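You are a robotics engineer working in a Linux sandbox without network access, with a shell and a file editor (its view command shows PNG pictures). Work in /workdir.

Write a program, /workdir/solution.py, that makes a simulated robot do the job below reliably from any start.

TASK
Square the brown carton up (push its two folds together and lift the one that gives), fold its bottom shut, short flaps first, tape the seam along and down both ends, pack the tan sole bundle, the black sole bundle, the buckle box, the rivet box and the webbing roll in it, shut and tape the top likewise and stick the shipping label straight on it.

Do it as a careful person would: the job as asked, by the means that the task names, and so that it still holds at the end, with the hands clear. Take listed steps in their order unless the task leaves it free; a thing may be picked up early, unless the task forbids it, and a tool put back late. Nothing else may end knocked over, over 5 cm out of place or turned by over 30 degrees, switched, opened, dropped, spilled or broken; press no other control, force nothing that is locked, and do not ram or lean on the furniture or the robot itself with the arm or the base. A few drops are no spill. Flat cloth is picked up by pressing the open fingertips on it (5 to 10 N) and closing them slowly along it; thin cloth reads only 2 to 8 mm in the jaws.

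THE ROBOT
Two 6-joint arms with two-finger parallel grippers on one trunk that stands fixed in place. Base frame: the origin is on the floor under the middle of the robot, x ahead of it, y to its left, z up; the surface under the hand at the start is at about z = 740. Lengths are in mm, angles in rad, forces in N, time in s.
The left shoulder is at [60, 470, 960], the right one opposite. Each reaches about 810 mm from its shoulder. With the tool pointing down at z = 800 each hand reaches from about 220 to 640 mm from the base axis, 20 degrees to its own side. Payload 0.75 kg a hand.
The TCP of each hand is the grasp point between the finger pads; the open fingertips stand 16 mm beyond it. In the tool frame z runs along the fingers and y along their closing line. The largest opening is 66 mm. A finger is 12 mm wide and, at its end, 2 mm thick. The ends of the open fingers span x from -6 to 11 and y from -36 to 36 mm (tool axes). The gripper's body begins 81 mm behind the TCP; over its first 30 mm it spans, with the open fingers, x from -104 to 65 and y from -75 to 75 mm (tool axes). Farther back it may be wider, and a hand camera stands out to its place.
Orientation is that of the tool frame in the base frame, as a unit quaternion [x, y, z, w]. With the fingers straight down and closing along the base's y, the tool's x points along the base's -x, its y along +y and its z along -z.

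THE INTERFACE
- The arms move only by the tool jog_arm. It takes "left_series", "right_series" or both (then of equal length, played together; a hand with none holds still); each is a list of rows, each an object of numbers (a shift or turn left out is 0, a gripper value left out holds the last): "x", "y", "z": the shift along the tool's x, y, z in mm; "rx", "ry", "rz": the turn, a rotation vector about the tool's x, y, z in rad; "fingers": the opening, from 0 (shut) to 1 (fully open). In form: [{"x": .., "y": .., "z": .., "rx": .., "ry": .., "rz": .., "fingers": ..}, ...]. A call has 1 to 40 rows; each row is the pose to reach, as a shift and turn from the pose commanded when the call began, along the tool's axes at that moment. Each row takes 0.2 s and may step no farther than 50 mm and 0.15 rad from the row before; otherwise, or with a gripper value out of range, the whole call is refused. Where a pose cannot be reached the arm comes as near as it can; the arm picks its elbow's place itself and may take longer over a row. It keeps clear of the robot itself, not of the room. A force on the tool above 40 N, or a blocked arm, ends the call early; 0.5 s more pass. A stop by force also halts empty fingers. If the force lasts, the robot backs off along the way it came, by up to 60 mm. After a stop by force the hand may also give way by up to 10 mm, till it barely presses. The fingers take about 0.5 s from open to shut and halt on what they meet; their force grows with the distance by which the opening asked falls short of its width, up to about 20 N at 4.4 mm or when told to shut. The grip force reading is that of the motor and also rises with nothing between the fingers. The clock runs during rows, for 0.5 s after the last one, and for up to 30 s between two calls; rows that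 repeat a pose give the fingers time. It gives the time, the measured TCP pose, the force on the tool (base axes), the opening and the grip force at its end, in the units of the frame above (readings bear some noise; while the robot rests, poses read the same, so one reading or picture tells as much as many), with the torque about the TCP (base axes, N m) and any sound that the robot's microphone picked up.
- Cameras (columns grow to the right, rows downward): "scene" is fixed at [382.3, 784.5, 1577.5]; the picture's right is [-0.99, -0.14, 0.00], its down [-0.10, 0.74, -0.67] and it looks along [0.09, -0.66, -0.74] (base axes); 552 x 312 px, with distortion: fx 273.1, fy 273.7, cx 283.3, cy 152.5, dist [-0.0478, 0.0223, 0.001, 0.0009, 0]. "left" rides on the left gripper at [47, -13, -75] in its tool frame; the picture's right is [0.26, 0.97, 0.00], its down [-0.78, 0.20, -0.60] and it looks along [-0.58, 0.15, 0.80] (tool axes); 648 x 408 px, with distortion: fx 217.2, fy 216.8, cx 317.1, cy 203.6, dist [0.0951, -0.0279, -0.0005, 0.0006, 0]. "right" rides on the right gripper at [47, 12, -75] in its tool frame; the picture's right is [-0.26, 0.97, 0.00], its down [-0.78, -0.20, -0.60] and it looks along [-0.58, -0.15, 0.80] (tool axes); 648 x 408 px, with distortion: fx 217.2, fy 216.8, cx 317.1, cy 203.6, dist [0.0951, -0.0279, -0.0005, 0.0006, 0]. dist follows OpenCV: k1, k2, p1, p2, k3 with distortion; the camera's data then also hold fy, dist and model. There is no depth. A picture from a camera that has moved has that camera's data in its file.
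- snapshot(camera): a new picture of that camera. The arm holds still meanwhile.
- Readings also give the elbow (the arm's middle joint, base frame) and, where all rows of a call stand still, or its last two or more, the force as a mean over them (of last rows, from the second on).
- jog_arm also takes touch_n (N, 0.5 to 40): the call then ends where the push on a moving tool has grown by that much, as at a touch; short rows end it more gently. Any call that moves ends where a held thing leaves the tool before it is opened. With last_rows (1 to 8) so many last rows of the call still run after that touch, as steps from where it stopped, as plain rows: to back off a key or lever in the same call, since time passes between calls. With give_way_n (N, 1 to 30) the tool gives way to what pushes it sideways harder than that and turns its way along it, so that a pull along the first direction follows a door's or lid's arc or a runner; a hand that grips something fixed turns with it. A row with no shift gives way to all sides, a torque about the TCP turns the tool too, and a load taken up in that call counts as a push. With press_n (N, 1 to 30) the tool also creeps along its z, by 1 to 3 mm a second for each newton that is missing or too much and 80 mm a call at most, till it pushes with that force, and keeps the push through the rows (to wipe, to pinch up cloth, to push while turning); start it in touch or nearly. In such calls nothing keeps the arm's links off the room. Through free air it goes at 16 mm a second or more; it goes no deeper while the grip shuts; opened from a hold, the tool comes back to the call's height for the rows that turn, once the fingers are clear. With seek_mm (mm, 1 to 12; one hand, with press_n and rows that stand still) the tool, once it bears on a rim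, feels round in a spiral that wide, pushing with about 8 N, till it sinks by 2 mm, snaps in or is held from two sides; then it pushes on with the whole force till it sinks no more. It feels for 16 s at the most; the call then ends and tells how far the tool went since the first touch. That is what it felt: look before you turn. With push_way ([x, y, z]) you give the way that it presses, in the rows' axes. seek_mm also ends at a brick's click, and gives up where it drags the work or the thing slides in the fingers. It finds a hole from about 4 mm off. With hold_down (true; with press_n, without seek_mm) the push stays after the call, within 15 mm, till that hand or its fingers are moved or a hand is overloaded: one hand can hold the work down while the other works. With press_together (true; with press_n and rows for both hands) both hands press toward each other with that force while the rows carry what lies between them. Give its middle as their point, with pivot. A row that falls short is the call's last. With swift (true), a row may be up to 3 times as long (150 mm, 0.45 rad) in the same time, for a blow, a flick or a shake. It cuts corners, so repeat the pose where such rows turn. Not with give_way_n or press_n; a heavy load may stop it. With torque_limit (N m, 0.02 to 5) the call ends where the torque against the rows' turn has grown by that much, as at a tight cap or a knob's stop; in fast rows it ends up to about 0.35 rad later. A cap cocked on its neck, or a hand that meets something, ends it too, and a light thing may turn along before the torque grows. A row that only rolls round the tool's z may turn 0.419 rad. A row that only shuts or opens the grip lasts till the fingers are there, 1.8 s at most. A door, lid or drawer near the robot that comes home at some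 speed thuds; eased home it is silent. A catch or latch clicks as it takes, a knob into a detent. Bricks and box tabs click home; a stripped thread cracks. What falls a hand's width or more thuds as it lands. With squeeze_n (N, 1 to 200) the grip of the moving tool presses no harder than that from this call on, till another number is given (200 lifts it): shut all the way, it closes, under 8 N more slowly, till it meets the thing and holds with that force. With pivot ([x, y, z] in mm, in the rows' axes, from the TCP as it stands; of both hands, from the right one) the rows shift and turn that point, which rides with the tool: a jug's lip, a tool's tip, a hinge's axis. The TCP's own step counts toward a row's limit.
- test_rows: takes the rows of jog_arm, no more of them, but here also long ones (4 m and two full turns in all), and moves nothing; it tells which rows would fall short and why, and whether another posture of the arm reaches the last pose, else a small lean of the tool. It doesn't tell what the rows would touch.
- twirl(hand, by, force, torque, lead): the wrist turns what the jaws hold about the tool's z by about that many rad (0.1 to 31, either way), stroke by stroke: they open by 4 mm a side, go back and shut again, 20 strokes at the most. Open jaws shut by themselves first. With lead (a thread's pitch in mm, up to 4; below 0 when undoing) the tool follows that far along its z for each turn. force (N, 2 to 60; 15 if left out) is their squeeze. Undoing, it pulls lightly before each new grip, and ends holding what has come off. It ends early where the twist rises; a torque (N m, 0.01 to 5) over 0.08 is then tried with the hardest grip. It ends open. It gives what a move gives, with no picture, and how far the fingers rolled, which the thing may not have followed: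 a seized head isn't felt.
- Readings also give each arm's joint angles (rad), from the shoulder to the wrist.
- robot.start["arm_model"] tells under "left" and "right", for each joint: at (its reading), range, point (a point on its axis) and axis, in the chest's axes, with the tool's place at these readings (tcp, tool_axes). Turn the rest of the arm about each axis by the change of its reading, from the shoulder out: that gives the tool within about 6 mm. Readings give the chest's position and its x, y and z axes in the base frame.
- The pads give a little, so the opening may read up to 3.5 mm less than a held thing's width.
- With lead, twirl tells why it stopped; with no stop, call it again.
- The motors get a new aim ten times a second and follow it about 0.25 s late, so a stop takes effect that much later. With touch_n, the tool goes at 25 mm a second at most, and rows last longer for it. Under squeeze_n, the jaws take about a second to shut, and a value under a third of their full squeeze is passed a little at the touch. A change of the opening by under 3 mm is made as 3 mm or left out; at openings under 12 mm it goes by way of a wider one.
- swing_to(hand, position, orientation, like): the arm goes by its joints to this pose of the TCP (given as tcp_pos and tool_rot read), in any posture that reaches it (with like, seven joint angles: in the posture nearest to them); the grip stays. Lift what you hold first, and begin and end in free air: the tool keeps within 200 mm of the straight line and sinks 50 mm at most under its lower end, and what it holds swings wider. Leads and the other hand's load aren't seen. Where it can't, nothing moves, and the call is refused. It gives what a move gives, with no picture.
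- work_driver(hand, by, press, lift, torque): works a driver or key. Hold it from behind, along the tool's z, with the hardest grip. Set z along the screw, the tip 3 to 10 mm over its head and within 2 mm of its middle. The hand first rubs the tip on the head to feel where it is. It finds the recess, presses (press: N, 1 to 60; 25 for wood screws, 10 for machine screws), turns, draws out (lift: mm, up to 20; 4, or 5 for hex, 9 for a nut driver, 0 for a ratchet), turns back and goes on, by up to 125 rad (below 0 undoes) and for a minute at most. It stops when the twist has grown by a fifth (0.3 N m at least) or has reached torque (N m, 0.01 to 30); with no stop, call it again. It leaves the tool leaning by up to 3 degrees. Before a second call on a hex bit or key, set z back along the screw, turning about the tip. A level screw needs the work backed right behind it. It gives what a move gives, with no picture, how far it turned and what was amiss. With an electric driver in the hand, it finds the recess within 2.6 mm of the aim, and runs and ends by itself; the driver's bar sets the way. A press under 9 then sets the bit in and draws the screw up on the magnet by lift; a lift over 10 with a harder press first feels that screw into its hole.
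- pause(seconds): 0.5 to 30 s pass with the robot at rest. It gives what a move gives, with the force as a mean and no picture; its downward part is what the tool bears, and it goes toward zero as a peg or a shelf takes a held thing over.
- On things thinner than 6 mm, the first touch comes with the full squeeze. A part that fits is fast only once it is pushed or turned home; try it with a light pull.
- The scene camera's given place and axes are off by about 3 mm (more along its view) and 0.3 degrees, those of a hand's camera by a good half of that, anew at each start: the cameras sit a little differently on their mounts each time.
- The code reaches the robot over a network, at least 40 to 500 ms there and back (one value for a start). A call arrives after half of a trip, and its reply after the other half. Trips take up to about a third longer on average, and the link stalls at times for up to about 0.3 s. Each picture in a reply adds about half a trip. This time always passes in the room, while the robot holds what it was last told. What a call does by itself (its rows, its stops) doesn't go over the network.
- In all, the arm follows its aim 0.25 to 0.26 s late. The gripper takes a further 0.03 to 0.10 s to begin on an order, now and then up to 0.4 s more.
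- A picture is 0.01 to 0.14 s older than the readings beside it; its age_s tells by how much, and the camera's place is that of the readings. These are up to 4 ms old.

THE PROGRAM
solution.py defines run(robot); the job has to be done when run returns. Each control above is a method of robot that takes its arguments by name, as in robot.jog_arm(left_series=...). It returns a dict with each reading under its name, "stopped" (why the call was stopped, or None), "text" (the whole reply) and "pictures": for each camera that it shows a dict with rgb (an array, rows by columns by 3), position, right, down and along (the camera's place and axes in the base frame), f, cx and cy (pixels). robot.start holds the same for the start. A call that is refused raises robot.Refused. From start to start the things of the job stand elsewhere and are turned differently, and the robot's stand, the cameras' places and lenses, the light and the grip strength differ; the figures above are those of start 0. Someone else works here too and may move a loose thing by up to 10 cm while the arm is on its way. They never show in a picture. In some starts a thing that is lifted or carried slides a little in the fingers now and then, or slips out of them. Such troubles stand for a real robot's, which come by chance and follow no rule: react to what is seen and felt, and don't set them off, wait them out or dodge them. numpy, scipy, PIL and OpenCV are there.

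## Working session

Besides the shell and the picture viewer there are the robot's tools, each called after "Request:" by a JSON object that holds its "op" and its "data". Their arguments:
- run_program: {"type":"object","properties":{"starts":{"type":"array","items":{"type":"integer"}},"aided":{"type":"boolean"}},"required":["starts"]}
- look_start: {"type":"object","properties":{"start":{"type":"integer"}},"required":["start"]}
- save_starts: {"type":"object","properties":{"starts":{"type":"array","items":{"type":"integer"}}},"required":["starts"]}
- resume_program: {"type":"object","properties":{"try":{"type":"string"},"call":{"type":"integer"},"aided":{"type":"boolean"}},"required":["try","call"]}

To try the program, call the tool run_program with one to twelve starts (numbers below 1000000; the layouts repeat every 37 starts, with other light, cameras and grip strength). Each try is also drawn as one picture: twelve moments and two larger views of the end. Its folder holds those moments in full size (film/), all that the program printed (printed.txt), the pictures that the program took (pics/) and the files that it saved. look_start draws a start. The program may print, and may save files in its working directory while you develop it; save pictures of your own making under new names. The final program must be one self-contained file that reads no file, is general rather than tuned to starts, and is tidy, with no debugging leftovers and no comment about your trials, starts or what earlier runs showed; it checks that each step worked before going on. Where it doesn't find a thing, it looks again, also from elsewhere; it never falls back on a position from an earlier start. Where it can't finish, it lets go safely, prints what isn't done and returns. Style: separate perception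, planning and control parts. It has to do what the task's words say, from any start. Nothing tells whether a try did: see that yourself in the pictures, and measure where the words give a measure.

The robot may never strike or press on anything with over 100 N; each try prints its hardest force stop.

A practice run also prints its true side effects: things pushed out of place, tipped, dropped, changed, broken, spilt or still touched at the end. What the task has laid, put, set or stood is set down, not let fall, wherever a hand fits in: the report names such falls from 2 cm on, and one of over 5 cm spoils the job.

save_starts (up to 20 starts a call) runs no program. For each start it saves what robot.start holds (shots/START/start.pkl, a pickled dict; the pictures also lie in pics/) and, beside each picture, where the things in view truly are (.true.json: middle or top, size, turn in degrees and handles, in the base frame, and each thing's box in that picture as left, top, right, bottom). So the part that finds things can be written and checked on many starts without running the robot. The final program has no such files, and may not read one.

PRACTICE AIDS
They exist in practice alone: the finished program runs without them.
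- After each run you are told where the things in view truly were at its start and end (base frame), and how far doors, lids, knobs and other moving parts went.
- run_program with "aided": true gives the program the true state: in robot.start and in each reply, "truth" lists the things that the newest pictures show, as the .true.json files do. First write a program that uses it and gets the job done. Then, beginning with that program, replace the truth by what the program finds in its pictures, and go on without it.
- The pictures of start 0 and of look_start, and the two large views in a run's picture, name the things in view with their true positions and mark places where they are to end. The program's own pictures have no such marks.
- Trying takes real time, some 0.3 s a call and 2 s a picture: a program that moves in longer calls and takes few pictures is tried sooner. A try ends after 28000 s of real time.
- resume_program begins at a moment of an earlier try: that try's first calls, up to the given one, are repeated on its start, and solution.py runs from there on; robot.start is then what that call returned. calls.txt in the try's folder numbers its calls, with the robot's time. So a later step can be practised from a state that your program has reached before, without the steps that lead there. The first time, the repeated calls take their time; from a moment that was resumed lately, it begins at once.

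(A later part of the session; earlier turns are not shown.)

```bash
cd /workdir && sed -n 1,380p src/percept.py
```

```text
# ======================================================================
# Perception: box models fitted to outlines in the pictures
# ======================================================================

TABLE_Z = 740.0
TABLE_COLOUR = vec(134, 172, 139)
CELL = 5.0
GRID = np.dstack(np.meshgrid(np.arange(100, 900, CELL), np.arange(-760, 760, CELL), indexing='ij'))
WORK_AREA = (np.abs(GRID[..., 0] - 490) < 240) & (np.abs(GRID[..., 1]) < 620)
CUBE = np.array([[x, y, z] for x in (0, 1) for y in (0, 1) for z in (0, 1)], float)
CUBE_EDGES = [(a, b) for a in range(8) for b in range(a) if np.abs(CUBE[a] - CUBE[b]).sum() == 1]


def block(T, low, high):
    """The eight corners of a box that spans from low to high in the frame T."""
    return place(T, np.asarray(low) + CUBE * (np.asarray(high) - np.asarray(low)))


def disc(T, radius):
    """Points round a circle in the xy plane of the frame T."""
    angles = np.arange(0, 360, 18)
    return place(T, radius * np.column_stack([cos(angles), sin(angles), 0 * angles]))


def edges_of(solids):
    """The edges of some boxes and discs, as pairs of indices into their joined corners."""
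    firsts = np.cumsum([0] + [len(solid) for solid in solids])
    return np.array([(first + a, first + b) for first, solid in zip(firsts, solids)
                     for a, b in (CUBE_EDGES if len(solid) == 8 else zip(range(len(solid)), np.roll(range(len(solid)), 1)))])


def thinned(points, cell):
    return points[np.unique(np.round(points / cell), axis=0, return_index=True)[1]]


def ramp(value, low, high):
    return np.clip((value - low) / (high - low), 0, 1)


def finger_solids(T, width):
    """The two fingers of a gripper at the tool pose T."""
    solids = []
    for sign in (1, -1):
        section = [(-6, 11, 0, 2, TIP), (-16, 22, 0, 24, -42), (-16, 30, 0, 28, -62), (-16, 30, 0, 28, -72)]
        solids.append(place(T, [(x, sign * (width / 2 + y), z)
                                for x0, x1, y0, y1, z in section for x in (x0, x1) for y in (y0, y1)]))
    return solids


def hand_solids(T, width):
    """Fingers, rail, both cameras and motor housing."""
    return finger_solids(T, width) + [block(T, (-25, -76, -112), (25, 76, -80)), block(T, (25, -35, -125), (66, 35, -72)),
                                      block(T, (-105, -30, -152), (-25, 30, -92)), block(T, (-32, -38, -205), (32, 38, -112))]


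def limb_solids(side, q):
    upper, fore, wrist, _ = chain(side, q)
    return [block(upper, (-75, -50, -60), (45, 50, UPPER_ARM + 35)), block(fore, (-32, -48, -35), (32, 48, FOREARM + 30)),
            block(shift(*shoulder(side)), (-100, -100, -130), (100, 100, 0))]


class View:
    """A picture, its camera, and how strongly each pixel shows each colour."""

    def __init__(self, picture, balance=None):
        self.pose = frame(np.column_stack([picture[k] for k in ('right', 'down', 'along')]), picture['position'])
        self.lens = np.array([[picture['f'], 0, picture['cx']], [0, picture['fy'], picture['cy']], [0, 0, 1]])
        self.dist = np.array(picture['dist'], float)
        self.rgb = picture['rgb'].astype(np.float32)
        self.shape = self.rgb.shape[:2]
        self.hidden = np.zeros(self.shape, np.uint8)
        self.balance = self.table_balance() if balance is None else balance
        self.rgb *= self.balance.astype(np.float32)
        soft = np.log(cv2.GaussianBlur(self.rgb, (0, 0), 0.7) + 6)
        self.r, self.b, self.light = soft[..., 0] - soft[..., 1], soft[..., 2] - soft[..., 1], soft[..., 1]
        self.maps = {}

    def table_balance(self):
        """Channel gains that give the green table top its usual colour."""
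        colours = self.from_above(self.rgb)[0][WORK_AREA]
        red, green, blue = colours.T
        table = (green > 1.1 * red) & (green > 1.08 * blue) & (green < 1.5 * red) & (green > 60)
        return TABLE_COLOUR / np.median(colours[table], axis=0) if table.sum() > 200 else np.ones(3)

    def colour(self, name):
        if name not in self.maps:
            self.maps[name] = COLOURS[name](self.r, self.b, self.light).astype(np.float32)
        return self.maps[name]

    def project(self, points, pose=None):
        """Pixels of points, and which of them lie within the lens's field."""
        local = place(inv(self.pose if pose is None else pose), points)
        x, y = (local[:, :2] / np.maximum(local[:, 2:], 1.0)).T
        radius = np.hypot(x, y)
        ahead = (local[:, 2] > 5) & (radius < 1.85)
        r2 = np.minimum(radius, 1.85) ** 2
        k1, k2, p1, p2, k3 = self.dist
        gain = 1 + r2 * (k1 + r2 * (k2 + r2 * k3))
        u = x * gain + ahead * (2 * p1 * x * y + p2 * (r2 + 2 * x * x))
        v = y * gain + ahead * (p1 * (r2 + 2 * y * y) + 2 * p2 * x * y)
        return np.column_stack([u, v]) * self.lens.diagonal()[:2] + self.lens[:2, 2], ahead

    def rays(self, pixels):
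        flat = cv2.undistortPointsIter(np.array(pixels, float).reshape(-1, 1, 2), self.lens, self.dist, None, None,
                                       (cv2.TERM_CRITERIA_COUNT, 25, 0))[:, 0]
        return np.column_stack([flat, np.ones(len(flat))]) @ self.pose[:3, :3].T

    def at_height(self, pixels, z):
        rays = self.rays(pixels)
        return self.pose[:3, 3] + rays * ((z - self.pose[2, 3]) / np.minimum(rays[:, 2], -1e-3))[:, None]

    def sample(self, image, pixels, outside=0):
        """Interpolated image values at a two-dimensional array of pixels."""
        pixels = np.clip(pixels, -50, 2000).astype(np.float32)
        return cv2.remap(image, pixels[..., 0], pixels[..., 1], cv2.INTER_LINEAR, borderValue=outside)

    def from_above(self, image, z=TABLE_Z, grid=GRID):
        """An image resampled on a level grid, and where that grid is seen."""
        pixels, ahead = self.project(np.dstack([grid, np.full(grid.shape[:2], z)]).reshape(-1, 3))
        pixels = np.where(ahead[:, None], pixels, -50).reshape(grid.shape)
        return self.sample(image, pixels), self.sample(self.hidden, pixels, 1) == 0

    def paint(self, image, solid, value):
        """Fill the outline of a convex solid."""
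        pairs = CUBE_EDGES if len(solid) == 8 else [(a, b) for a in range(len(solid)) for b in range(a)]
        a, b = solid[np.array(pairs).T]
        points = (a + (b - a) * np.linspace(0, 1, 7)[:, None, None]).reshape(-1, 3)
        points = points[place(inv(self.pose), points)[:, 2] > 5]
        if len(points) > 2:
            pixels = np.clip(self.project(points)[0], -3000, 3000)
            cv2.fillConvexPoly(image, cv2.convexHull(np.round(pixels * 8).astype(np.int32)), value, shift=3)

    def hide(self, solids, margin=3):
        mask = np.zeros(self.shape, np.uint8)
        for solid in solids:
            self.paint(mask, solid, 1)
        self.hidden |= cv2.dilate(mask, np.ones((2 * margin + 1,) * 2, np.uint8))

    def outline(self, solids, spacing=7.0):
        """Points on the joint outline of some boxes and discs, as weights of their corners, with outward normals."""
        corners, ends = np.concatenate(solids), edges_of(solids)
        pixels = np.clip(self.project(corners)[0], -200, 900)
        counts = np.clip(np.linalg.norm(pixels[ends[:, 0]] - pixels[ends[:, 1]], axis=1) / spacing + 0.6, 0, 40).astype(int)
        pairs = np.repeat(ends, counts, axis=0)
        if not len(pairs):
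            return pairs, np.zeros(0), np.zeros((0, 2))
        share = np.concatenate([(np.arange(n) + 0.5) / n for n in counts if n])
        (here, ahead), (on, _) = (self.project(along_edges(corners, pairs, share + d)) for d in (0, 0.002))
        normal = (on - here)[:, ::-1] * [1, -1]
        normal /= np.linalg.norm(normal, axis=1, keepdims=True) + 1e-9
        covered = np.zeros(self.shape, np.uint8)
        for solid in solids:
            self.paint(covered, solid, 255)
        sides = self.sample(covered, here[:, None] + normal[:, None] * vec(-2, 2)[:, None]).astype(float)
        normal *= np.sign(sides[:, 0] - sides[:, 1])[:, None]
        keep = (ahead & (np.abs(sides[:, 0] - sides[:, 1]) > 200)
                & (self.sample(self.hidden, here[:, None], 1)[:, 0] == 0))
        outermost = keep.copy()
        for k in np.flatnonzero(keep):
            gap = (here[keep] - here[k])
            outward = gap @ normal[k]
            beside = np.abs(gap @ (normal[k, ::-1] * [1, -1])) < spacing
            outermost[k] = not np.any(beside & (outward > 0.05) & (outward < 4) & (normal[keep] @ normal[k] > 0.99)
                                      & np.any(pairs[keep] != pairs[k], axis=1))
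        return pairs[outermost], share[outermost], normal[outermost]

    def find_steps(self, colour, pixels, normal, reach):
        """Where the colour ends along each normal, and whether that step is clear."""
        side = max(3, min(int(reach) // 2, 8))
        steps = np.arange(-reach - side, reach + side + 1)
        line = pixels[:, None] + normal[:, None] * steps[:, None]
        seen = self.sample(self.hidden, line, 1) == 0
        level = np.cumsum(np.pad((self.sample(self.colour(colour), line) - 0.5) * seen, ((0, 0), (1, 0))), axis=1)
        cut = np.arange(side, len(steps) - side + 1)
        contrast = (2 * level[:, cut] - level[:, cut - side] - level[:, cut + side]) / side
        best = (contrast - 0.25 * ((steps[cut] - 0.5) / reach) ** 2).argmax(axis=1)
        rough = pixels + normal * (steps[cut][best] - 0.5)[:, None]
        strip = self.sample(self.rgb, rough[:, None] + normal[:, None] * np.arange(-3, 3.1, 0.5)[:, None])
        inner, outer = strip[:, :2].mean(axis=1), strip[:, -2:].mean(axis=1)
        step = inner - outer
        mix = np.einsum('nkc,nc->nk', strip[:, 2:-2] - outer[:, None], step) / ((step ** 2).sum(axis=1)[:, None] + 1)
        fine = np.clip((np.clip(mix, -0.2, 1.2) - 0.5).sum(axis=1) * 0.5, -1.5, 1.5)
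        return rough + normal * fine[:, None], contrast[np.arange(len(best)), best] > 0.6


COLOURS = {
    'card': lambda r, b, light: ramp(r - b, 0.16, 0.3) * ramp(r, -0.06, 0.03) * ramp(r, 0.55, 0.42),
    'board': lambda r, b, light: 1 - ramp(np.minimum(-r, -b), 0.04, 0.13),
    'table': lambda r, b, light: ramp(np.minimum(-r, -b), 0.04, 0.13),
    'red': lambda r, b, light: ramp(r, 0.26, 0.4) * ramp(r + b, 0.0, 0.15),
    'orange': lambda r, b, light: ramp(b, -0.42, -0.58) * ramp(r, 0.12, 0.22),
    'green': lambda r, b, light: ramp(r, -0.34, -0.44) * ramp(b, -0.1, -0.2),
    'yellow': lambda r, b, light: ramp(b, -0.4, -0.55) * ramp(r, 0.26, 0.18) * ramp(r, -0.25, -0.15),
    'blue': lambda r, b, light: ramp(b, 0.14, 0.28),
    'white': lambda r, b, light: ramp(light, 4.95, 5.25) * ramp(np.abs(r) + np.abs(b), 0.22, 0.14),
}


def along_edges(corners, pairs, share):
    return corners[pairs[:, 0]] + (corners[pairs[:, 1]] - corners[pairs[:, 0]]) * share[:, None]


def fit(views, model, guess, spread, reaches, cameras=None):
    """Adjust parameters until the model's outlines lie on the colour steps in the views.

    `model(p)` lists (colour, boxes); `cameras(p)`, if given, lists the views' poses.  The parameters are
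    expected within `spread` of zero.  Returns them and, for each view and part, how many outline points were looked at and how many agree."""
    p = np.array(guess, float)
    for reach in reaches:
        parts, marks = model(p), []
        for v, view in enumerate(views):
            view.pose = cameras(p)[v] if cameras else view.pose
            for k, (colour, solids) in enumerate(parts):
                pairs, share, normal = view.outline(solids)
                if len(pairs):
                    pixels = view.project(along_edges(np.concatenate(solids), pairs, share))[0]
                    found, clear = view.find_steps(colour, pixels, normal, reach)
                    marks.append((v, k, len(pairs), pairs[clear], share[clear], normal[clear], found[clear]))

        def misses(p):
            corners = [np.concatenate(solids) for _, solids in model(p)]
            poses = cameras(p) if cameras else [None] * len(views)
            return [((views[v].project(along_edges(corners[k], pairs, share), poses[v])[0] - found) * normal).sum(axis=1)
                    for v, k, _, pairs, share, normal, found in marks] + [np.zeros(0)]

        for _ in range(2):
            miss = np.concatenate(misses(p))
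            slopes = np.column_stack([(np.concatenate(misses(p + d)) - miss) * 100 for d in np.diag(spread) / 100])
            move, scale = np.zeros(len(p)), max(0.7, reach / 6)
            for _ in range(8):
                weight = 0.2 / (1 + ((miss + slopes @ move) / scale) ** 2) ** 2 / scale ** 2
                move = -np.linalg.solve(slopes.T @ (slopes * weight[:, None]) + np.eye(len(p)),
                                        slopes.T @ (weight * miss) + p / spread)
            p = p + move * spread
    tally = np.zeros((len(views), len(parts), 2))
    for (v, k, count, *_), miss in zip(marks, misses(p)):
        tally[v, k] = count, (np.abs(miss) < 2).sum()
    for v, view in enumerate(views):
        view.pose = cameras(p)[v] if cameras else view.pose
    return p, tally


# The carton's frame: origin under the middle of its front wall's outside; x from the bottom to the top
# opening, y along that wall towards the fold it shares with the left wall, z into the tube.
CARD, LENGTH, WIDTH, HEIGHT, FLAP = 3.5, 220.0, 160.0, 101.0, 80.0
WALLS = ('front', 'left', 'back', 'right')


def wall_frames(shear):
    """For each wall a frame on the middle of its inner face (y along it, z into the tube) and its span."""
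    side = vec(0, -WIDTH * cos(shear), WIDTH * sin(shear))
    return {'front': (shift(z=CARD), LENGTH),
            'left': (shift(*(side / 2 + vec(0, LENGTH / 2, CARD))) @ rx(180 - shear), WIDTH),
            'back': (shift(*(side + vec(0, 0, CARD))) @ rx(180), LENGTH),
            'right': (shift(*(side / 2 + vec(0, -LENGTH / 2, CARD))) @ rx(-shear), WIDTH)}


def carton_plates(shear, flaps=None):
    """Walls and flaps by name; shear is 90 for a square tube, a flap's angle is 90 when it is shut."""
    plates = {}
    for name, (T, span) in wall_frames(shear).items():
        half = HEIGHT / 2 - (CARD if span == WIDTH else 0)
        plates[name] = block(T, (-half, -span / 2, -CARD), (half, span / 2, 0))
        for end in ('bottom', 'top'):
            hinge = crease(shear, end, name) @ ry((flaps or {}).get((end, name), 0.0))
            plates[end, name] = block(hinge, (-CARD / 2, 2 - span / 2, 0), (CARD / 2, span / 2 - 2, FLAP))
    return plates


def crease(shear, end, name):
    """A frame on the middle of a flap's crease: x towards the inside of the carton, z along the upright flap."""
    T, span = wall_frames(shear)[name]
    sign = -1 if end == 'bottom' else 1
    half = HEIGHT / 2 - (CARD if span == WIDTH else 0)
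    return T @ shift(sign * half, 0, -CARD / 2) @ frame(np.column_stack([(0, 0, 1), (0, -sign, 0), (sign, 0, 0)]), 0)


def level(x, y, yaw, z=TABLE_Z):
    return shift(x, y, z) @ rz(yaw)


def evidence(views, colour, z=TABLE_Z, grid=GRID):
    """On a level grid: towards 1 where the views show the colour, towards -1 where not, 0 where unseen."""
    votes, count = np.zeros(grid.shape[:2]), np.zeros(grid.shape[:2])
    for view in views:
        value, seen = view.from_above(view.colour(colour), z, grid)
        votes += (2 * value - 1) * seen
        count += seen
    return (votes / (count + 0.3)).astype(np.float32)


def within(middle, size, grid=GRID):
    """The grid cells inside a rectangle."""
    local = (grid - middle[:2]) @ rz(middle[2])[:2, :2]
    return np.all(np.abs(local) < np.asarray(size) / 2, axis=-1)


def best_rectangle(votes, size, allowed=True, rim=20.0, yaws=range(-90, 90, 4), grid=GRID):
    """The place (x, y, yaw) where a rectangle is best filled and its rim is not, and a score up to 1."""
    cell = grid[1, 0, 0] - grid[0, 0, 0]
    half = np.array(size) / 2
    span = np.ceil((np.linalg.norm(half) + rim) / cell)
    x, y = np.mgrid[-span:span + 1, -span:span + 1] * cell
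    best = (-1.0, None)
    for yaw in yaws:
        beyond = np.maximum(np.abs(x * cos(yaw) + y * sin(yaw)) - half[0], np.abs(y * cos(yaw) - x * sin(yaw)) - half[1])
        inside, outside = beyond < 0, (beyond >= 0) & (beyond < rim)
        kernel = (inside / inside.sum() - outside / outside.sum()).astype(np.float32) / 2
        score = np.where(allowed, cv2.filter2D(votes, -1, kernel, borderType=cv2.BORDER_CONSTANT), -1)
        at = np.unravel_index(score.argmax(), score.shape)
        best = max(best, (float(score[at]), np.r_[grid[at], yaw]), key=lambda found: found[0])
    return best[1], best[0]


FLAT = carton_plates(2.0)
FLAT_SIZE = (HEIGHT + 2 * FLAP, LENGTH + WIDTH)
BOARD_SIZES = {'right': (300.0, 240.0), 'left': (340.0, 280.0)}


def board_solid(side, T):
    half = np.array(BOARD_SIZES[side]) / 2
    return block(T, (*-half, 0), (*half, 9))


def slot_depth(views, T):
    """How dark the slots between the upper flaps are, if the flat carton's middle has this pose."""
    depths = []
    for sign in (1, -1):
        x, y = np.meshgrid(sign * np.arange(62, 120, 4.0), np.arange(16, 45, 1.0), indexing='ij')
        grid = place(T, np.dstack([x, y, 0 * x]))[..., :2]
        for view in views:
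            light, seen = view.from_above(view.light, TABLE_Z + 12, grid)
            if seen.all():
                profile = light.mean(axis=0)
                depths.append(np.median(profile) - profile[8:-8].min())
    return np.mean(depths) if depths else 0.0


def right_way_round(views, T):
    """The pose of the flat carton's middle, turned so that the bottom flaps are towards its -x."""
    return max((T, T @ rz(180)), key=lambda way: slot_depth(views, way))


def search_flat(views):
    """The rough pose of the flat carton's middle."""
    middle, score = best_rectangle(evidence(views, 'card', TABLE_Z + 10), FLAT_SIZE, WORK_AREA)
    if score < 0.45:
        raise Trouble('the flat carton is not to be seen')
    return right_way_round(views, level(*middle))


def search_table(views):
    """Rough poses of the flat carton, the boards to either side of it and the table's near edge."""
    flat, table = search_flat(views), evidence(views, 'table')
    table[within(np.r_[flat[:2, 3], heading(flat)], np.add(FLAT_SIZE, 16))] = 1
    found = {side: level(*best_rectangle(-table, size, WORK_AREA & (SIDE[side] * (GRID[..., 1] - flat[1, 3]) > 150))[0])
             for side, size in BOARD_SIZES.items()}
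    rise = np.convolve(table[:, np.abs(GRID[0, :, 1]) < 550].mean(axis=1), vec(1, 1, 1, -1, -1, -1), 'same')
    return {**found, 'flat': flat, 'edge': level(GRID[5 + rise[5:60].argmax(), 0, 0], 0, 0)}


GOODS = {'tan sole bundle': (142, 54, 38), 'black sole bundle': (129, 49, 38), 'buckle box': (75, 48, 36),
         'rivet box': (60, 42, 32), 'webbing roll': (54, 54, 25)}
BOARD_Z, GUN_Z, LABEL_Z = 749.0, 778.0, 824.0
LABEL_SIZE = (114.0, 76.0)
BELONGS = {'left': ['gun', 'label'], 'right': list(GOODS)}

# What marks each thing out: colour, middle, size on the table and height.  A sole's band lies towards its heel.
MARKS = {'buckle box': ('green', (0, 0), (75, 48), 36), 'rivet box': ('yellow', (0, 0), (60, 42), 32),
         'webbing roll': ('blue', (0, 0), (54, 54), 25), 'tan sole bundle': ('red', (-17, 0), (22, 47), 38),
         'black sole bundle': ('white', (-15, 0), (22, 43), 38)}


def boxes_of(name, T):
    """Boxes round one of the goods, the label or the gun.

    The frame of the first two lies under their middle, x along their length.  The gun's lies in the middle of its
    roller, x towards its nose, y towards the roll, z along the axles."""
```

```bash
cd /workdir && sed -n 380,722p src/percept.py; cat src/dev.py
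```

```text
    roller, x towards its nose, y towards the roll, z along the axles."""
    if name == 'gun':
        return [block(T, (-160, -10, -29), (-48, 113, 29)), block(T, (-48, -14, -29), (12, 28, 29)),
                block(T, (-296, 21, -17), (-160, 45, 17))]
    length, width, height = (*LABEL_SIZE, 0.1) if name == 'label' else GOODS[name]
    return [block(T, (-length / 2, -width / 2, 0), (length / 2, width / 2, height))]


def looks_of(name, T):
    """The coloured parts of a thing."""
    if name in BOARD_SIZES:
        return [('board', [board_solid(name, T)])]
    if name == 'flat':
        return [('board', [place(T @ shift(y=WIDTH / 2), plate) for plate in FLAT.values()])]
    if name == 'edge':
        return [('table', [block(T, (0, -500, -0.1), (12, 500, 0))])]
    if name == 'gun':
        return [('red', [disc(T @ shift(-107, 60, 25), 35.7)]), ('red', [block(T, (-293, 23, -16.5), (-166, 43, 16.5))])]
    if name == 'label':
        return [('white', boxes_of(name, T))]
    colour, middle, (length, width), height = MARKS[name]
    if length == width:
        return [(colour, [disc(T @ shift(z=z), width / 2) for z in (2, height)])]
    return [(colour, [block(T @ shift(*middle), (-length / 2, -width / 2, 1), (length / 2, width / 2, height))])]


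def moved_by(T, change):
    """A pose shifted and turned on the table."""
    return shift(*change[:2]) @ T @ rz(change[2])


def patch(middle, half, cell):
    return np.dstack(np.meshgrid(*[np.arange(m - half, m + half, cell) for m in middle[:2]], indexing='ij'))


def end_contrast(views, name, T):
    """How much of an edge the pictures show round both ends of a sole."""
    length, width, height = GOODS[name]
    angles = np.arange(-60, 61, 15)
    way = np.column_stack([cos(angles), sin(angles), 0 * angles])
    way = np.concatenate([way, -way])
    rim = way * (0.4 * width) + np.sign(way[:, :1]) * vec(length / 2 - 0.4 * width, 0, 0) + vec(0, 0, height)
    found = []
    for view in views:
        pixels = view.project(place(T, rim[:, None] + way[:, None] * np.arange(-6, 7, 2.0)[:, None]).reshape(-1, 3))[0]
        pixels = pixels.reshape(len(rim), -1, 2)
        strips = np.dstack([view.sample(image, pixels) for image in (view.light, 4 * view.r, 2 * view.b)])
        steps = np.linalg.norm(strips[:, 2:] - strips[:, :-2], axis=2).max(axis=1)
        found += list(np.minimum(steps, 0.3)[~view.sample(view.hidden, pixels, 1).any(axis=1)])
    return np.mean(found) if found else 0.0


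def search_goods(views, names, middle, taken):
    """Rough poses of those of the named goods that show within reach of a place, leaving out the `taken` boxes."""
    grid, found = patch(middle, 290, 2.5), {}
    free = np.ones(grid.shape[:2], bool)
    for box in taken:
        free &= ~within(np.r_[box[:, :2].mean(axis=0), 0], np.ptp(box[:, :2], axis=0), grid)
    for name, (colour, offset, size, height) in MARKS.items():
        if name in names:
            votes = evidence(views, colour, BOARD_Z + height, grid)
            if name.endswith('box'):
                sticker = np.minimum(evidence(views, 'white', BOARD_Z + height, grid), cv2.dilate(votes, np.ones((17, 17))))
                votes = np.maximum(votes, sticker)
            spot, score = best_rectangle(votes, size, free, 10, range(-90, 90, 6) if size[0] != size[1] else (0,), grid)
            if score > 0.3:
                ways = [level(*spot, BOARD_Z) @ rz(turn) @ shift(*np.negative(offset)) for turn in (0, 180)]
                found[name] = max(ways, key=lambda T: end_contrast(views, name, T)) if any(offset) else ways[0]
                free &= ~within(spot, np.add(size, 24), grid)
    return found


def search_gun(views, middle):
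    """The gun's rough pose, from its round hub and its long handle, or None."""
    grid = patch(middle, 330, 4.0)
    hub, score = best_rectangle(evidence(views, 'red', GUN_Z + 25, grid), (62, 62), True, 14, (0, 30, 60), grid)
    votes = evidence(views, 'red', GUN_Z + 14, grid)

    def handle(yaw):
        T = level(*hub[:2], yaw, GUN_Z) @ shift(107, -60)
        return votes[within(np.r_[place(T, (-230, 33, 0))[:2], yaw], (120, 20), grid)].mean(), T

    filled, T = max((handle(yaw) for yaw in range(-180, 180, 3)), key=lambda found: found[0])
    return T if min(score, filled) > 0.2 else None


def search_label(views, board):
    """The label's rough pose on its feeder, x pointing away from the robot, or None."""
    middle = np.r_[board[:2, 3], heading(board)]
    grid = patch(middle, 220, 4.0)
    votes = cv2.morphologyEx(evidence(views, 'white', LABEL_Z, grid), cv2.MORPH_CLOSE, np.ones((7, 7)))
    spot, score = best_rectangle(votes, LABEL_SIZE, within(middle, BOARD_SIZES['left'], grid), 12, range(-90, 90, 3), grid)
    return level(*spot, LABEL_Z) if score > 0.3 else None


def refine(views, name, T, reaches=(10, 6, 3, 3)):
    """The pose of one of the goods, the gun or the label near a guess, or None if it is not there."""
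    change, tally = fit(views, lambda change: looks_of(name, moved_by(T, change)), np.zeros(3), vec(8, 8, 6), reaches)
    looked, agreed = tally.sum(axis=(0, 1))
    return moved_by(T, change) if agreed >= max(6, 0.3 * looked) else None


def search_things(views, names, bench, middle):
    """The poses of those of the named things that show within reach of a place."""
    found = search_goods(views, names, middle, bench.things(*names) + [np.concatenate(bench.carton.solids())] * bool(bench.packed))
    if 'gun' in names:
        found['gun'] = search_gun(views, middle)
    if 'label' in names:
        found['label'] = search_label(views, bench.boards['left'])
    found = {name: refine(views, name, T) for name, T in found.items() if T is not None}
    return {name: T for name, T in found.items() if T is not None}


class Eyes:
    """Makes views out of pictures, allowing for the errors of the arms and the cameras.

    Each camera's errors begin with its mount's shift and turn; a hand's go on with its arm's joints and stand."""

    HAND_SPREAD = vec(1.6, 1.6, 1.6, 0.2, 0.2, 0.2, 0.8, 0.45, 0.4, 2.5, 1.4, 3.5, 4.0, 4.0, 2.5, 0.25, 0.25)
    SPREADS = {'left': HAND_SPREAD, 'right': HAND_SPREAD, 'scene': vec(3.0, 3.0, 5.0, 0.35, 0.35, 0.35)}
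    JOINTS, ROLL, STAND = slice(6, 12), 11, slice(12, 17)

    def __init__(self, arms):
        self.arms = arms
        self.errors = {camera: 0 * spread for camera, spread in self.SPREADS.items()}
        self.balances = {}

    def view(self, camera, picture):
        view = View(picture, self.balances.get(camera))
        view.camera, view.mount = camera, view.pose
        if camera in SIDE:
            arm = self.arms[camera]
            hand = forward(camera, arm.q, stand(camera))
            view.hide(finger_solids(hand, arm.width))
            view.joints, view.mount = arm.q.copy(), inv(hand) @ view.pose
        view.pose = self.true_pose(view, self.errors[camera])
        for side, arm in self.arms.items():
            if side != camera:
                view.hide(hand_solids(arm.pose, arm.width) + limb_solids(side, arm.q + arm.offset))
        return view

    def true_pose(self, view, error):
        mount = view.mount @ nudge(np.r_[error[:3], np.radians(error[3:6])])
        if view.camera not in SIDE:
            return mount
        return forward(view.camera, view.joints + np.radians(error[self.JOINTS]), stand(view.camera, error[self.STAND])) @ mount

    def find_rolls(self, views):
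        """Find the roll error of each wrist that makes all views agree best about where the table shows."""
        def votes(view):
            view.pose = self.true_pose(view, self.errors[view.camera])
            return evidence([view], 'table')[WORK_AREA]

        fixed = 2 * sum(votes(view) for view in views if view.camera == 'scene')
        for side in SIDE:
            def agreement(roll):
                self.errors[side][self.ROLL] = roll
                own = [votes(view) for view in views if view.camera == side]
                return np.sum((fixed + sum(own)) ** 2 - sum(v ** 2 for v in own))
            agreement(max(np.arange(-12, 12.1, 1.5), key=agreement))

    def calibrate(self, views, things, reaches):
        """Fit the errors together with the poses of some things; returns those poses."""
        ends = np.cumsum([len(spread) for spread in self.SPREADS.values()])

        def errors(p):
            return dict(zip(self.SPREADS, np.split(p, ends)))

        def poses(p):
            return {name: moved_by(T, change) for (name, T), change in zip(things.items(), p[ends[-1]:].reshape(-1, 3))}

        p, tally = fit(views, lambda p: [part for name, T in poses(p).items() for part in looks_of(name, T)],
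                       np.r_[np.concatenate(list(self.errors.values())), np.zeros(3 * len(things))],
                       np.r_[np.concatenate(list(self.SPREADS.values())), [20, 20, 6] * len(things)], reaches,
                       lambda p: [self.true_pose(view, errors(p)[view.camera]) for view in views])
        for side in SIDE:
            looked, agreed = tally[[view.camera == side for view in views]].sum(axis=(0, 1))
            if agreed < max(120, 0.35 * looked):
                raise Trouble(f'the {side} camera does not agree with the other ones')
        self.errors = errors(p)
        for camera in self.errors:
            self.balances[camera] = np.median([view.balance for view in views if view.camera == camera], axis=0)
        return poses(p)


def tube_middle(shear):
    return vec(0, -WIDTH / 2 * cos(shear), CARD + WIDTH / 2 * sin(shear))


class Carton:
    """The carton standing on the table, on its open lower flaps or on its shut ones.

    The yaw is the heading of its long walls towards the left end; `flaps` are the angles of the upper flaps."""

    def __init__(self, x, y, yaw, shear=90.0, legs=True, flaps=None):
        self.x, self.y, self.yaw, self.shear, self.legs = x, y, yaw, shear, legs
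        self.flaps = {**dict.fromkeys(WALLS, 0.0), **(flaps or {})}
        self.rim = level(x, y, yaw, TABLE_Z + HEIGHT + (FLAP if legs else CARD / 2))
        self.frame = self.rim @ shift(z=-HEIGHT / 2) @ rz(-90) @ ry(90) @ shift(*-tube_middle(shear))

    @property
    def middle(self):
        return place(self.frame, tube_middle(self.shear))

    def near(self, other, distance, turn):
        return np.hypot(self.x - other.x, self.y - other.y) < distance and abs(wrap(self.yaw - other.yaw)) < turn

    def changed(self, flaps=None, **others):
        now = {name: getattr(self, name) for name in ('x', 'y', 'yaw', 'shear', 'legs')}
        return type(self)(**{**now, **others}, flaps={**self.flaps, **(flaps or {})})

    def crease(self, name):
        return self.frame @ crease(self.shear, 'bottom', name)

    def solids(self, without=()):
        """Walls and flaps, but for the named upper flaps."""
        angles = {('bottom', name): angle for name, angle in self.flaps.items()}
        return [place(self.frame, plate) for key, plate in carton_plates(self.shear, angles).items()
                if not (key[0] == 'bottom' and key[1] in without or key[0] == 'top' and not self.legs)]


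class Tube(Carton):
    """The carton lying on its front wall, flat or opened; x, y and yaw are those of that wall."""

    def __init__(self, *place_and_shape, **named):
        super().__init__(*place_and_shape, **named)
        self.frame = level(self.x, self.y, self.yaw)


def silhouette(view, solids):
    mask = np.zeros(view.shape, np.uint8)
    for solid in solids:
        view.paint(mask, solid, 1)
    return (mask > 0) & (view.hidden == 0)


def search_carton(views, carton):
    """The carton moved to where its corners and edges best keep within the card colour of all views."""
    corners = np.concatenate(carton.changed(x=0, y=0, yaw=0).solids())
    points = thinned(np.concatenate([along_edges(corners, pairs, np.full(len(pairs), share))
                                     for pairs in [edges_of(np.split(corners, len(corners) // 8))] for share in (0, 0.5, 1)]), 25.0)
    points += (points.mean(axis=0) - points) * 0.04
    shifts = patch((0, 0), 144, 12.0).reshape(-1, 2)

    def best(turn):
        spots = place(level(carton.x, carton.y, carton.yaw + turn, 0), points) + np.pad(shifts, ((0, 0), (0, 1)))[:, None]
        score = -np.linalg.norm(shifts, axis=1) / 2000 - abs(turn) / 1500
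        for view in views:
            pixels, ahead = view.project(spots.reshape(-1, 3))
            pixels = np.where(ahead[:, None], pixels, -50).reshape(len(shifts), -1, 2)
            score += np.where(view.sample(view.hidden, pixels, 1) > 0, 0.7, view.sample(view.colour('card'), pixels)).mean(axis=1)
        return score.max(), turn, *shifts[score.argmax()]

    _, turn, dx, dy = max(best(turn) for turn in range(-88, 89, 8))
    return carton.changed(x=carton.x + dx, y=carton.y + dy, yaw=carton.yaw + turn)


def card_area(views, solids):
    """The area within the outlines of some solids that shows card, less the area that does not, in square mm."""
    middle = np.mean(solids, axis=(0, 1))
    return sum((2 * view.colour('card')[silhouette(view, solids)] - 1).sum()
               * (np.linalg.norm(view.pose[:3, 3] - middle) / view.lens[0, 0]) ** 2 for view in views)


def search_shape(views, carton):
    """The lying tube's shear, or the standing carton's flap angles, that fill the card colour best."""
    if isinstance(carton, Tube):
        return max((carton.changed(shear=shear) for shear in (carton.shear, 2, *range(10, 131, 10))),
                   key=lambda tube: card_area(views, tube.solids()) - 40 * abs(tube.shear - carton.shear))
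    for name, expected in carton.flaps.items():
        carton = max((carton.changed({name: angle}) for angle in (expected, *range(-60, 91, 10))),
                     key=lambda bent: card_area(views, bent.solids()) - 40 * abs(bent.flaps[name] - expected))
    return carton


def fit_carton(views, carton, reaches):
    """The carton fitted to the views from a near guess, and the share of its outline that agrees."""
    def shaped(p):
        return carton.changed({name: carton.flaps[name] + change for name, change in zip(WALLS, p[4:])},
                              x=carton.x + p[0], y=carton.y + p[1], yaw=carton.yaw + p[2], shear=carton.shear + p[3])

    spread = vec(15, 15, 8, 0.1 if carton.shear < 5 else 6, *[0.1 if isinstance(carton, Tube) else 6] * 4)
    p, tally = fit(views, lambda p: [('card', shaped(p).solids())], np.zeros(8), spread, reaches)
    looked, agreed = tally.sum(axis=(0, 1))
    return shaped(p), agreed / (looked + 10)


def find_carton(views, expected):
    """Where and how the carton stands, and how well that agrees with the views."""
    carton = search_shape(views, fit_carton(views, search_carton(views, expected), (16, 10, 6))[0])
    return fit_carton(views, carton, (10, 6, 4, 3))


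def card_share(view, carton):
    """The share of the carton's visible outline area that shows card; 1 if too little of it is in view."""
    shown = view.colour('card')[silhouette(view, carton.solids())]
    return shown.mean() if len(shown) > 1500 else 1.0


def tape_contrasts(views, carton):
    """Up the right end, along the seam and down the left end: how much more orange the middle is than the sides."""
    end = LENGTH / 2 + CARD
    stations = ([(shift(-end, 0, -down) @ ry(-90)) for down in (30, 12)] + [shift(along) for along in range(-100, 101, 20)]
                + [(shift(end, 0, -down) @ ry(90)) for down in (12, 30)])
    across = np.array([[(x, sign * y, 0) for x in (-4, 0, 4) for y in ys for sign in (1, -1)] for ys in ((8, 14), (36, 44))])
    found = np.full(len(stations), np.nan)
    for k, station in enumerate(stations):
        T = carton.rim @ station
        for view in views:
            pixels = view.project(place(T, across.reshape(-1, 3)))[0].reshape(2, -1, 2)
            if unit(view.pose[:3, 3] - T[:3, 3]) @ T[:3, 2] > 0.25 and not view.sample(view.hidden, pixels, 1).any():
                middle, sides = np.median(view.sample(view.r - view.b, pixels), axis=1)
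                found[k] = np.fmax(found[k], middle - sides)
    return found


class Bench:
    """Where the things on the table are.

    `places` has the poses of the loose things that lie about, `packed` those of the packed goods in the rim's frame."""

    def __init__(self, found):
        self.edge, self.boards = found['edge'], {side: found[side] for side in SIDE}
        self.places = {name: found[name] for name in BELONGS['left'] + BELONGS['right'] if name in found}
        self.packed, self.feeder = {}, found.get('label')
        self.carton = self.last_seen = Tube(*place(found['flat'], (0, WIDTH / 2, 0))[:2], heading(found['flat']), 2.0)
        self.views = self.seen_at = None

    def things(self, *without):
        """Boxes round the goods, the gun, the label and its feeder, but for the named ones."""
        poses = {**self.places, **{name: self.carton.rim @ T for name, T in self.packed.items()}}
        found = [box for name, T in poses.items() if name not in without for box in boxes_of(name, T)]
        feeder = self.places.get('label', self.feeder)
        return found if feeder is None else found + [block(feeder, (-34, -61, -76), (88, 61, -3))]

    def obstacles(self, *without):
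        """Boxes round everything but the named things and flaps."""
        middle = (self.boards['left'][1, 3] + self.boards['right'][1, 3]) / 2
        found = [block(self.edge, (0, -800, -100), (800, 800, 0)), block(np.eye(4), (-400, -800, 0), (184, 800, 838)),
                 block(self.edge @ shift(488, middle - 10) @ ry(36), (0, -225, 0), (60, 225, 335))]
        found += [board_solid(side, T) for side, T in self.boards.items()]
        return found + self.things(*without) + ([] if 'carton' in without else self.carton.solids(without))


import pickle, os, sys, copy, time, traceback
np.set_printoptions(precision=1, suppress=True, linewidth=250)
RESUME, MOCK, AID, UNTIL, main = None, False, False, 99, None
T0 = time.time()
def log(*a):
    line = f'{spy.n:4d} {spy.t:4.0f}s {(time.time() - T0) / 60:4.1f}m ' + ' '.join(map(str, a))
    if MOCK == 2: print(line)
    open('log.txt', 'a').write(line + '\n')
def say(*a):
    log(*a)
    if MOCK != 2: print(spy.n, *a)
class Spy:
    """dev proxy: counts calls, logs replies and state"""
    def __init__(s, robot):
        s.r = robot; s.Refused = robot.Refused; s.start = robot.start; s.n = 0; s.t = 0; s.truth = {}; s.log = []; s.rig = None; s.now = {}; s.tag = ''; s.shear = 2.0
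    def see(s, r, name):
        s.now = {t['name']: t for t in r.get('truth', [])}; s.t = r.get('t', s.t)
        held = [{'gun': 'red tape gun', 'label': 'shipping label'}.get(a.holds, a.holds) for a in s.rig.arms.values()] if s.rig else []
        for n, t in s.now.items():
            if n in s.truth and n not in held and not n.startswith('brown') and 'centre' in t and not (s.rig.bench and n in s.rig.bench.packed):
                d = np.subtract(t['centre'], s.truth[n]['centre'])
                if np.linalg.norm(d) > 4: log('   MOVED', n, d, t['centre'], t['yaw'], t['tilt'])
        s.truth.update(s.now)
        if MOCK: return
        pics = r.get('pictures', {})
        for c, p in pics.items(): cv2.imwrite(f'p{s.n:03d}_{c}.png', np.ascontiguousarray(p['rgb'][:, :, ::-1]))
        e = {k: v for k, v in r.items() if k != 'pictures'}
        e['cams'] = {c: {k: v for k, v in p.items() if k != 'rgb'} for c, p in pics.items()}
        s.log.append(dict(n=s.n, name=name, tag=s.tag, reply=e, state=state() if s.rig and (pics or name != 'snapshot') else None))
        extra = [l for l in r.get('text', '').split('\n') if not l.startswith(('t:', 'left_', 'right_', 'chest', 'left joints', 'right joints', 'taken'))]
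        extra = [l for l in extra if l and not (l.startswith('stops so far') and not r['stopped'])]
        if extra and name != 'start': log('   !!', ' / '.join(extra)[:230])
    def __getattr__(s, name):
        def call(**kw):
            r = getattr(s.r, name)(**kw); s.n += 1; s.see(r, name); return r
        return call
def plain(c): return (type(c).__name__, c.x, c.y, c.yaw, c.shear, c.legs, dict(c.flaps))
def unplain(p): return globals()[p[0]](*p[1:])
def state():
    b = g.bench and dict(g.bench.__dict__, views=None, seen_at=None, carton=plain(g.bench.carton), last_seen=plain(g.bench.last_seen))
    return copy.deepcopy(dict(bench=b, arms={h: a.__dict__ for h, a in g.arms.items()}, eyes={k: v for k, v in g.eyes.__dict__.items() if k != 'arms'}, stands=STANDS))
def restore(g, st):
    for h, d in st['arms'].items(): g.arms[h].__dict__.update(copy.deepcopy(d))
    g.eyes.__dict__.update(st['eyes']); STANDS.update(st['stands'])
    if st['bench']:
        g.bench = object.__new__(Bench); g.bench.__dict__.update(copy.deepcopy(st['bench']), carton=unplain(st['bench']['carton']), last_seen=unplain(st['bench']['last_seen']))
def mark(name):
    if not MOCK: pickle.dump(dict(n=spy.n, state=state(), truth=spy.truth, step=spy.step), open(f'mark_{name}.pkl', 'wb')); pickle.dump(spy.log, open('log.pkl', 'wb'))
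def show(*sides, tag=''):
    log(tag, *[f'{h[0]} tip{tip_of(a.pose).round().astype(int)} lag{a.lag.round().astype(int)} F{a.force.round().astype(int)} w{a.width:.0f}' for h in sides for a in [g.arms[h]]])
def ang(T=None):
    for n, t in (spy.now if T is None else T).items():
        if n.endswith(('left wall', 'right wall')): return t['now']
        if n.endswith('back wall'): return 180 - t['now']
    return -1
def tcarton(T=None):
    """true carton frame from truth entries"""
    T = spy.now if T is None else T
    a = ang(T)
    if a < 0: a = spy.shear
    spy.shear = a
    fl = {(n.split()[3], n.split()[2]): t['now'] for n, t in T.items() if n.endswith('flap')}
    pl = carton_plates(a, fl); A, B, U, V = [], [], [], []
    ys = dict(front=(0, 1, 0), left=(0, -cos(a), sin(a)), back=(0, -1, 0), right=(0, cos(a), -sin(a)))
    for n, t in T.items():
        w = n.split()
        if n == 'brown carton': A.append(pl['front'].mean(0)); B.append(t['centre'])
        elif n.endswith('wall') and w[0] == 'brown': A.append(pl[w[2]].mean(0)); B.append(t['centre']); U.append((-1, 0, 0)); V.append(t['axis'])
        elif n.endswith('flap'): A.append(pl[w[3], w[2]].mean(0)); B.append(t['centre']); U.append(vec(*ys[w[2]]) * (1 if w[3] == 'bottom' else -1)); V.append(t['axis'])
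    if len(A) < 2: return None
    A, B = np.array(A), np.array(B, float)
    M = (B - B.mean(0)).T @ (A - A.mean(0)) + 3000 * np.array(V).T @ np.array(U)
    u, _, vt = np.linalg.svd(M); Rm = u @ np.diag([1, 1, np.linalg.det(u @ vt)]) @ vt
    return frame(Rm, B.mean(0) - Rm @ A.mean(0))
def tbox(T=None):
    """carton from truth"""
    C = tcarton(T)
    if C is None: return None
    a = spy.shear; m = place(C, tube_middle(a)); up = 'bottom' if C[2, 0] < 0 else 'top'
    if abs(C[2, 0]) < 0.7: c = Tube(*C[:2, 3], heading(C), a); c.tilt = np.degrees(np.arccos(min(1, C[2, 2]))); c.up = C[2, 3] - 740; return c
    fl = {n.split()[2]: t['now'] for n, t in spy.truth.items() if n.endswith(up + ' flap')}
    yaw = np.degrees(np.arctan2(C[1, 1], C[0, 1])); fl = {**dict.fromkeys(WALLS, 0.0), **fl}
    if up == 'top': fl = dict(fl, front=fl['back'], back=fl['front']); a = 180 - a
    if abs(wrap(yaw - 70)) > 90: yaw = wrap(yaw + 180); fl = dict(front=fl['back'], back=fl['front'], left=fl['right'], right=fl['left'])
    c = Carton(m[0], m[1], yaw, a, up == 'bottom', fl); c.tilt = np.degrees(np.arccos(min(1, abs(C[2, 0])))); c.up = m[2] - c.middle[2]; return c
def tell(c):
    if c is None: return '-'
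    return (f"{'T' if isinstance(c, Tube) else 'L' if c.legs else 'U'} {c.x:.0f},{c.y:.0f} h{c.yaw:.1f} sh{c.shear:.0f} " + ('' if isinstance(c, Tube) else ' '.join(f'{k[0]}{c.flaps[k]:.0f}' for k in WALLS))
            + (f' tilt{c.tilt:.0f} up{c.up:.0f}' if hasattr(c, 'tilt') and (c.tilt > 1.5 or abs(c.up) > 2) else ''))
def tthing(n, T=None):
    t = (spy.truth if T is None else T).get({'gun': 'red tape gun', 'label': 'shipping label'}.get(n, n))
    if t is None: return None
    if n == 'gun': return level(*t['centre'][:2], t['yaw'], 778) @ shift(141, -50, 0)
    return level(*t['centre'][:2], t['yaw'] + 90, t['centre'][2] - (GOODS[n][2] / 2 if n in GOODS else 0))
def off(n, A):
    B = tthing(n)
    if A is None or B is None: return 'none' if A is None else f'{A[:3, 3].round()} {heading(A):.0f}'
    at = (-141, 50, 0) if n == 'gun' else (0, 0, 0)
    return np.r_[place(A, at) - place(B, at), 0 if 'roll' in n else wrap(heading(A) - heading(B), 180)].round().astype(int).tolist()
def pg():
    """believed and true roller place in the rim frame"""
    L, b = g.arms['left'], g.bench.carton
    U = L.pose @ L.held; t = spy.now.get('red tape gun'); B = inv(b.rim) @ U
    s = f'   roller {B[:3,3].round()} lean {np.degrees(np.arctan2(-B[0,0],-B[2,0])):.0f} lag{(inv(b.rim)[:3,:3]@(U[:3,3]-(L.goal@L.held)[:3,3])).round()} F{(inv(b.rim)[:3,:3]@L.force).round()} w{L.width:.1f}'
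    c = tbox()
    if t and c:
        c0, h = (place(inv(c.rim), p) for p in (t['centre'], t['handles'][0])); d = h - c0; l = np.degrees(np.arctan2(d[0], d[2]) - np.arctan2(18, 93))
        s += f" TRUE {(c0-gun_at(0,0,l)[:3,:3]@(-141,50,0)).round()} lean {l:.0f} {tell(c)}"
    log(s)
def wrapped(name, before=None, after=None, owner=None):
    f = getattr(owner, name) if owner else globals()[name]
    def w(*a, **k):
        if before: before(*a, **k)
        r = f(*a, **k)
        if after:
            r2 = after(r, *a, **k); r = r if r2 is None else r2
        return r
    setattr(owner, name, w) if owner else globals().__setitem__(name, w)
def instrument():
    for n in ('shift_flat open_tube stand_carton bend fold_short_flap fold_long_flaps flip pick_up put_back put_in peel_label lay_label wipe_label recover look_for').split():
        def before(rig, *a, n=n, **k):
            spy.tag = n; mark(f'{spy.n}'); log('>', n, *[x if isinstance(x, (str, tuple)) else tell(x) for x in a if isinstance(x, (str, tuple, Carton))])
        wrapped(n, before, lambda r, *a, **k: None if MOCK else log('  done', tell(tbox())))
    for n in ('choose_both', 'choose_hand'):
        wrapped(n, None, lambda r, *a, **k: log('   chose', str(r if isinstance(r, dict) else r[0])[:110]) if 'array' not in str(r if isinstance(r, dict) else r[0]) else None)
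    if MOCK: return
    def found(r, views, expected):
        t = tbox(); log(f'  SEEN {tell(r[0])} ({r[1]:.2f}) TRUE {tell(t)}')
        if t and AID:
            c = r[0]; e = [np.hypot(c.x - t.x, c.y - t.y) / 8, abs(wrap(c.yaw - t.yaw)) / 4, abs(c.shear - t.shear) / 8] + [abs(c.flaps[k] - t.flaps[k]) / 8 for k in LONG] + [(c.flaps[k] > 50) != (t.flaps[k] > 50) for k in SHORT]
            if max(e) >= 1 or r[1] <= 0.55 or type(c) != type(t) or c.legs != t.legs: say('AIDED carton'); return t, 1.0
    wrapped('find_carton', None, found)
    def refined(r, views, n, T, *a):
        log('  refine', n, off(n, r), 'from', off(n, T))
    wrapped('refine', None, refined)
    wrapped('card_share', None, lambda r, view, c: log(f'   share {view.camera} {r:.2f}', tell(tbox()) if view.camera == 'scene' else ''))
    wrapped('roll', None, lambda *a, **k: pg(), Taping)
    wrapped('grip', None, lambda r, rig, *a, **k: show(*[h for h in SIDE if h in k], tag='   grip'), Rig)
    wrapped('wait', None, lambda r, rig, *a: show(*SIDE, tag='   held ' + tell(tbox())), Rig)
    def calibrated(r, rig, *a):
        t = tbox(spy.truth); F = r['flat'] @ shift(y=80)
        log('  cal', *[f'{n[:5]}{off(n, T)}' for n, T in r.items() if n in BELONGS['left'] + BELONGS['right']], f'flat {F[:2,3]} {heading(F):.1f} TRUE {tell(t)} edge {r["edge"][0,3]:.0f}')
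    wrapped('calibrate', None, calibrated, Rig)
def run(robot):
    global g, spy
    spy = Spy(robot); g = Rig(spy); spy.step = 0; spy.see(robot.start, 'start'); spy.rig = g; instrument()
    if RESUME:
        m = pickle.load(open(f'/workdir/runs/{RESUME[0]}/mark_{RESUME[1]}.pkl', 'rb'))
        restore(g, m['state']); spy.n, spy.step, spy.truth = m['n'], m['step'], dict(m['truth'], **({} if MOCK else spy.truth))
        if 'left_joint angles' not in g.reply: g.reply = dict(g.reply, t=-1)
    if MOCK: robot.adopt(g)
    try:
        if main: return main()
        for spy.step in range(spy.step, min(UNTIL, len(STEPS))):
            what, step = STEPS[spy.step]; log('==', spy.step, what); mark(f's{spy.step}')
            def logged(rig, again):
                try: step(rig, again)
                except Trouble as e:
                    log('TROUBLE', e, [f.name for f in traceback.extract_tb(sys.exc_info()[2]) if f.name not in ('w', 'logged', 'expect')]); print(spy.n, end=' '); raise
            if not carry_out(g, logged, 1 if MOCK else 4): say('GAVE UP', what); break
        else: say('finished')
        if g.bench and UNTIL > 20: carry_out(g, clear_hands)
    except Trouble as e: say('TROUBLE', e)
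    finally:
        log('end'); mark('end')
def why(side, poses, obstacles, width, tips=0):
    for k, T in enumerate(poses):
        f = inverse(side, T); st = np.linalg.norm(T[:3, 3] - HAND * T[:3, 2] - shoulder(side))
        boxes = obstacles[k] if isinstance(obstacles[0], list) else obstacles; P = hand_points(T, width, tips)
        gs = [gap(P, [b]) for b in boxes]; j = int(np.argmin(gs)); i = int(np.argmin([gap(p[None], [boxes[j]]) for p in P]))
        print(f'  {side[0]}{k} st{st:.0f}', np.degrees(f[0]).round() if f else None, f'gap {gs[j]:.0f} box{j}', boxes[j].mean(0).round(), 'hand pt', place(inv(T), P[i]).round())
def explain(limit=2):
    """print why the first options fail"""
    f = best_of
    def w(side, options, poses_of, obstacles, width, tips=0.0):
        r = f(side, options, poses_of, obstacles, width, tips)
        if r[0] is None and spy.__dict__.setdefault('told', 0) < limit:
            spy.told += 1
            why(side, poses_of(max(options, key=lambda o: ease(side, poses_of(o), obstacles, width, tips, -9))), obstacles, width, tips)
        return r
    globals()['best_of'] = w
```

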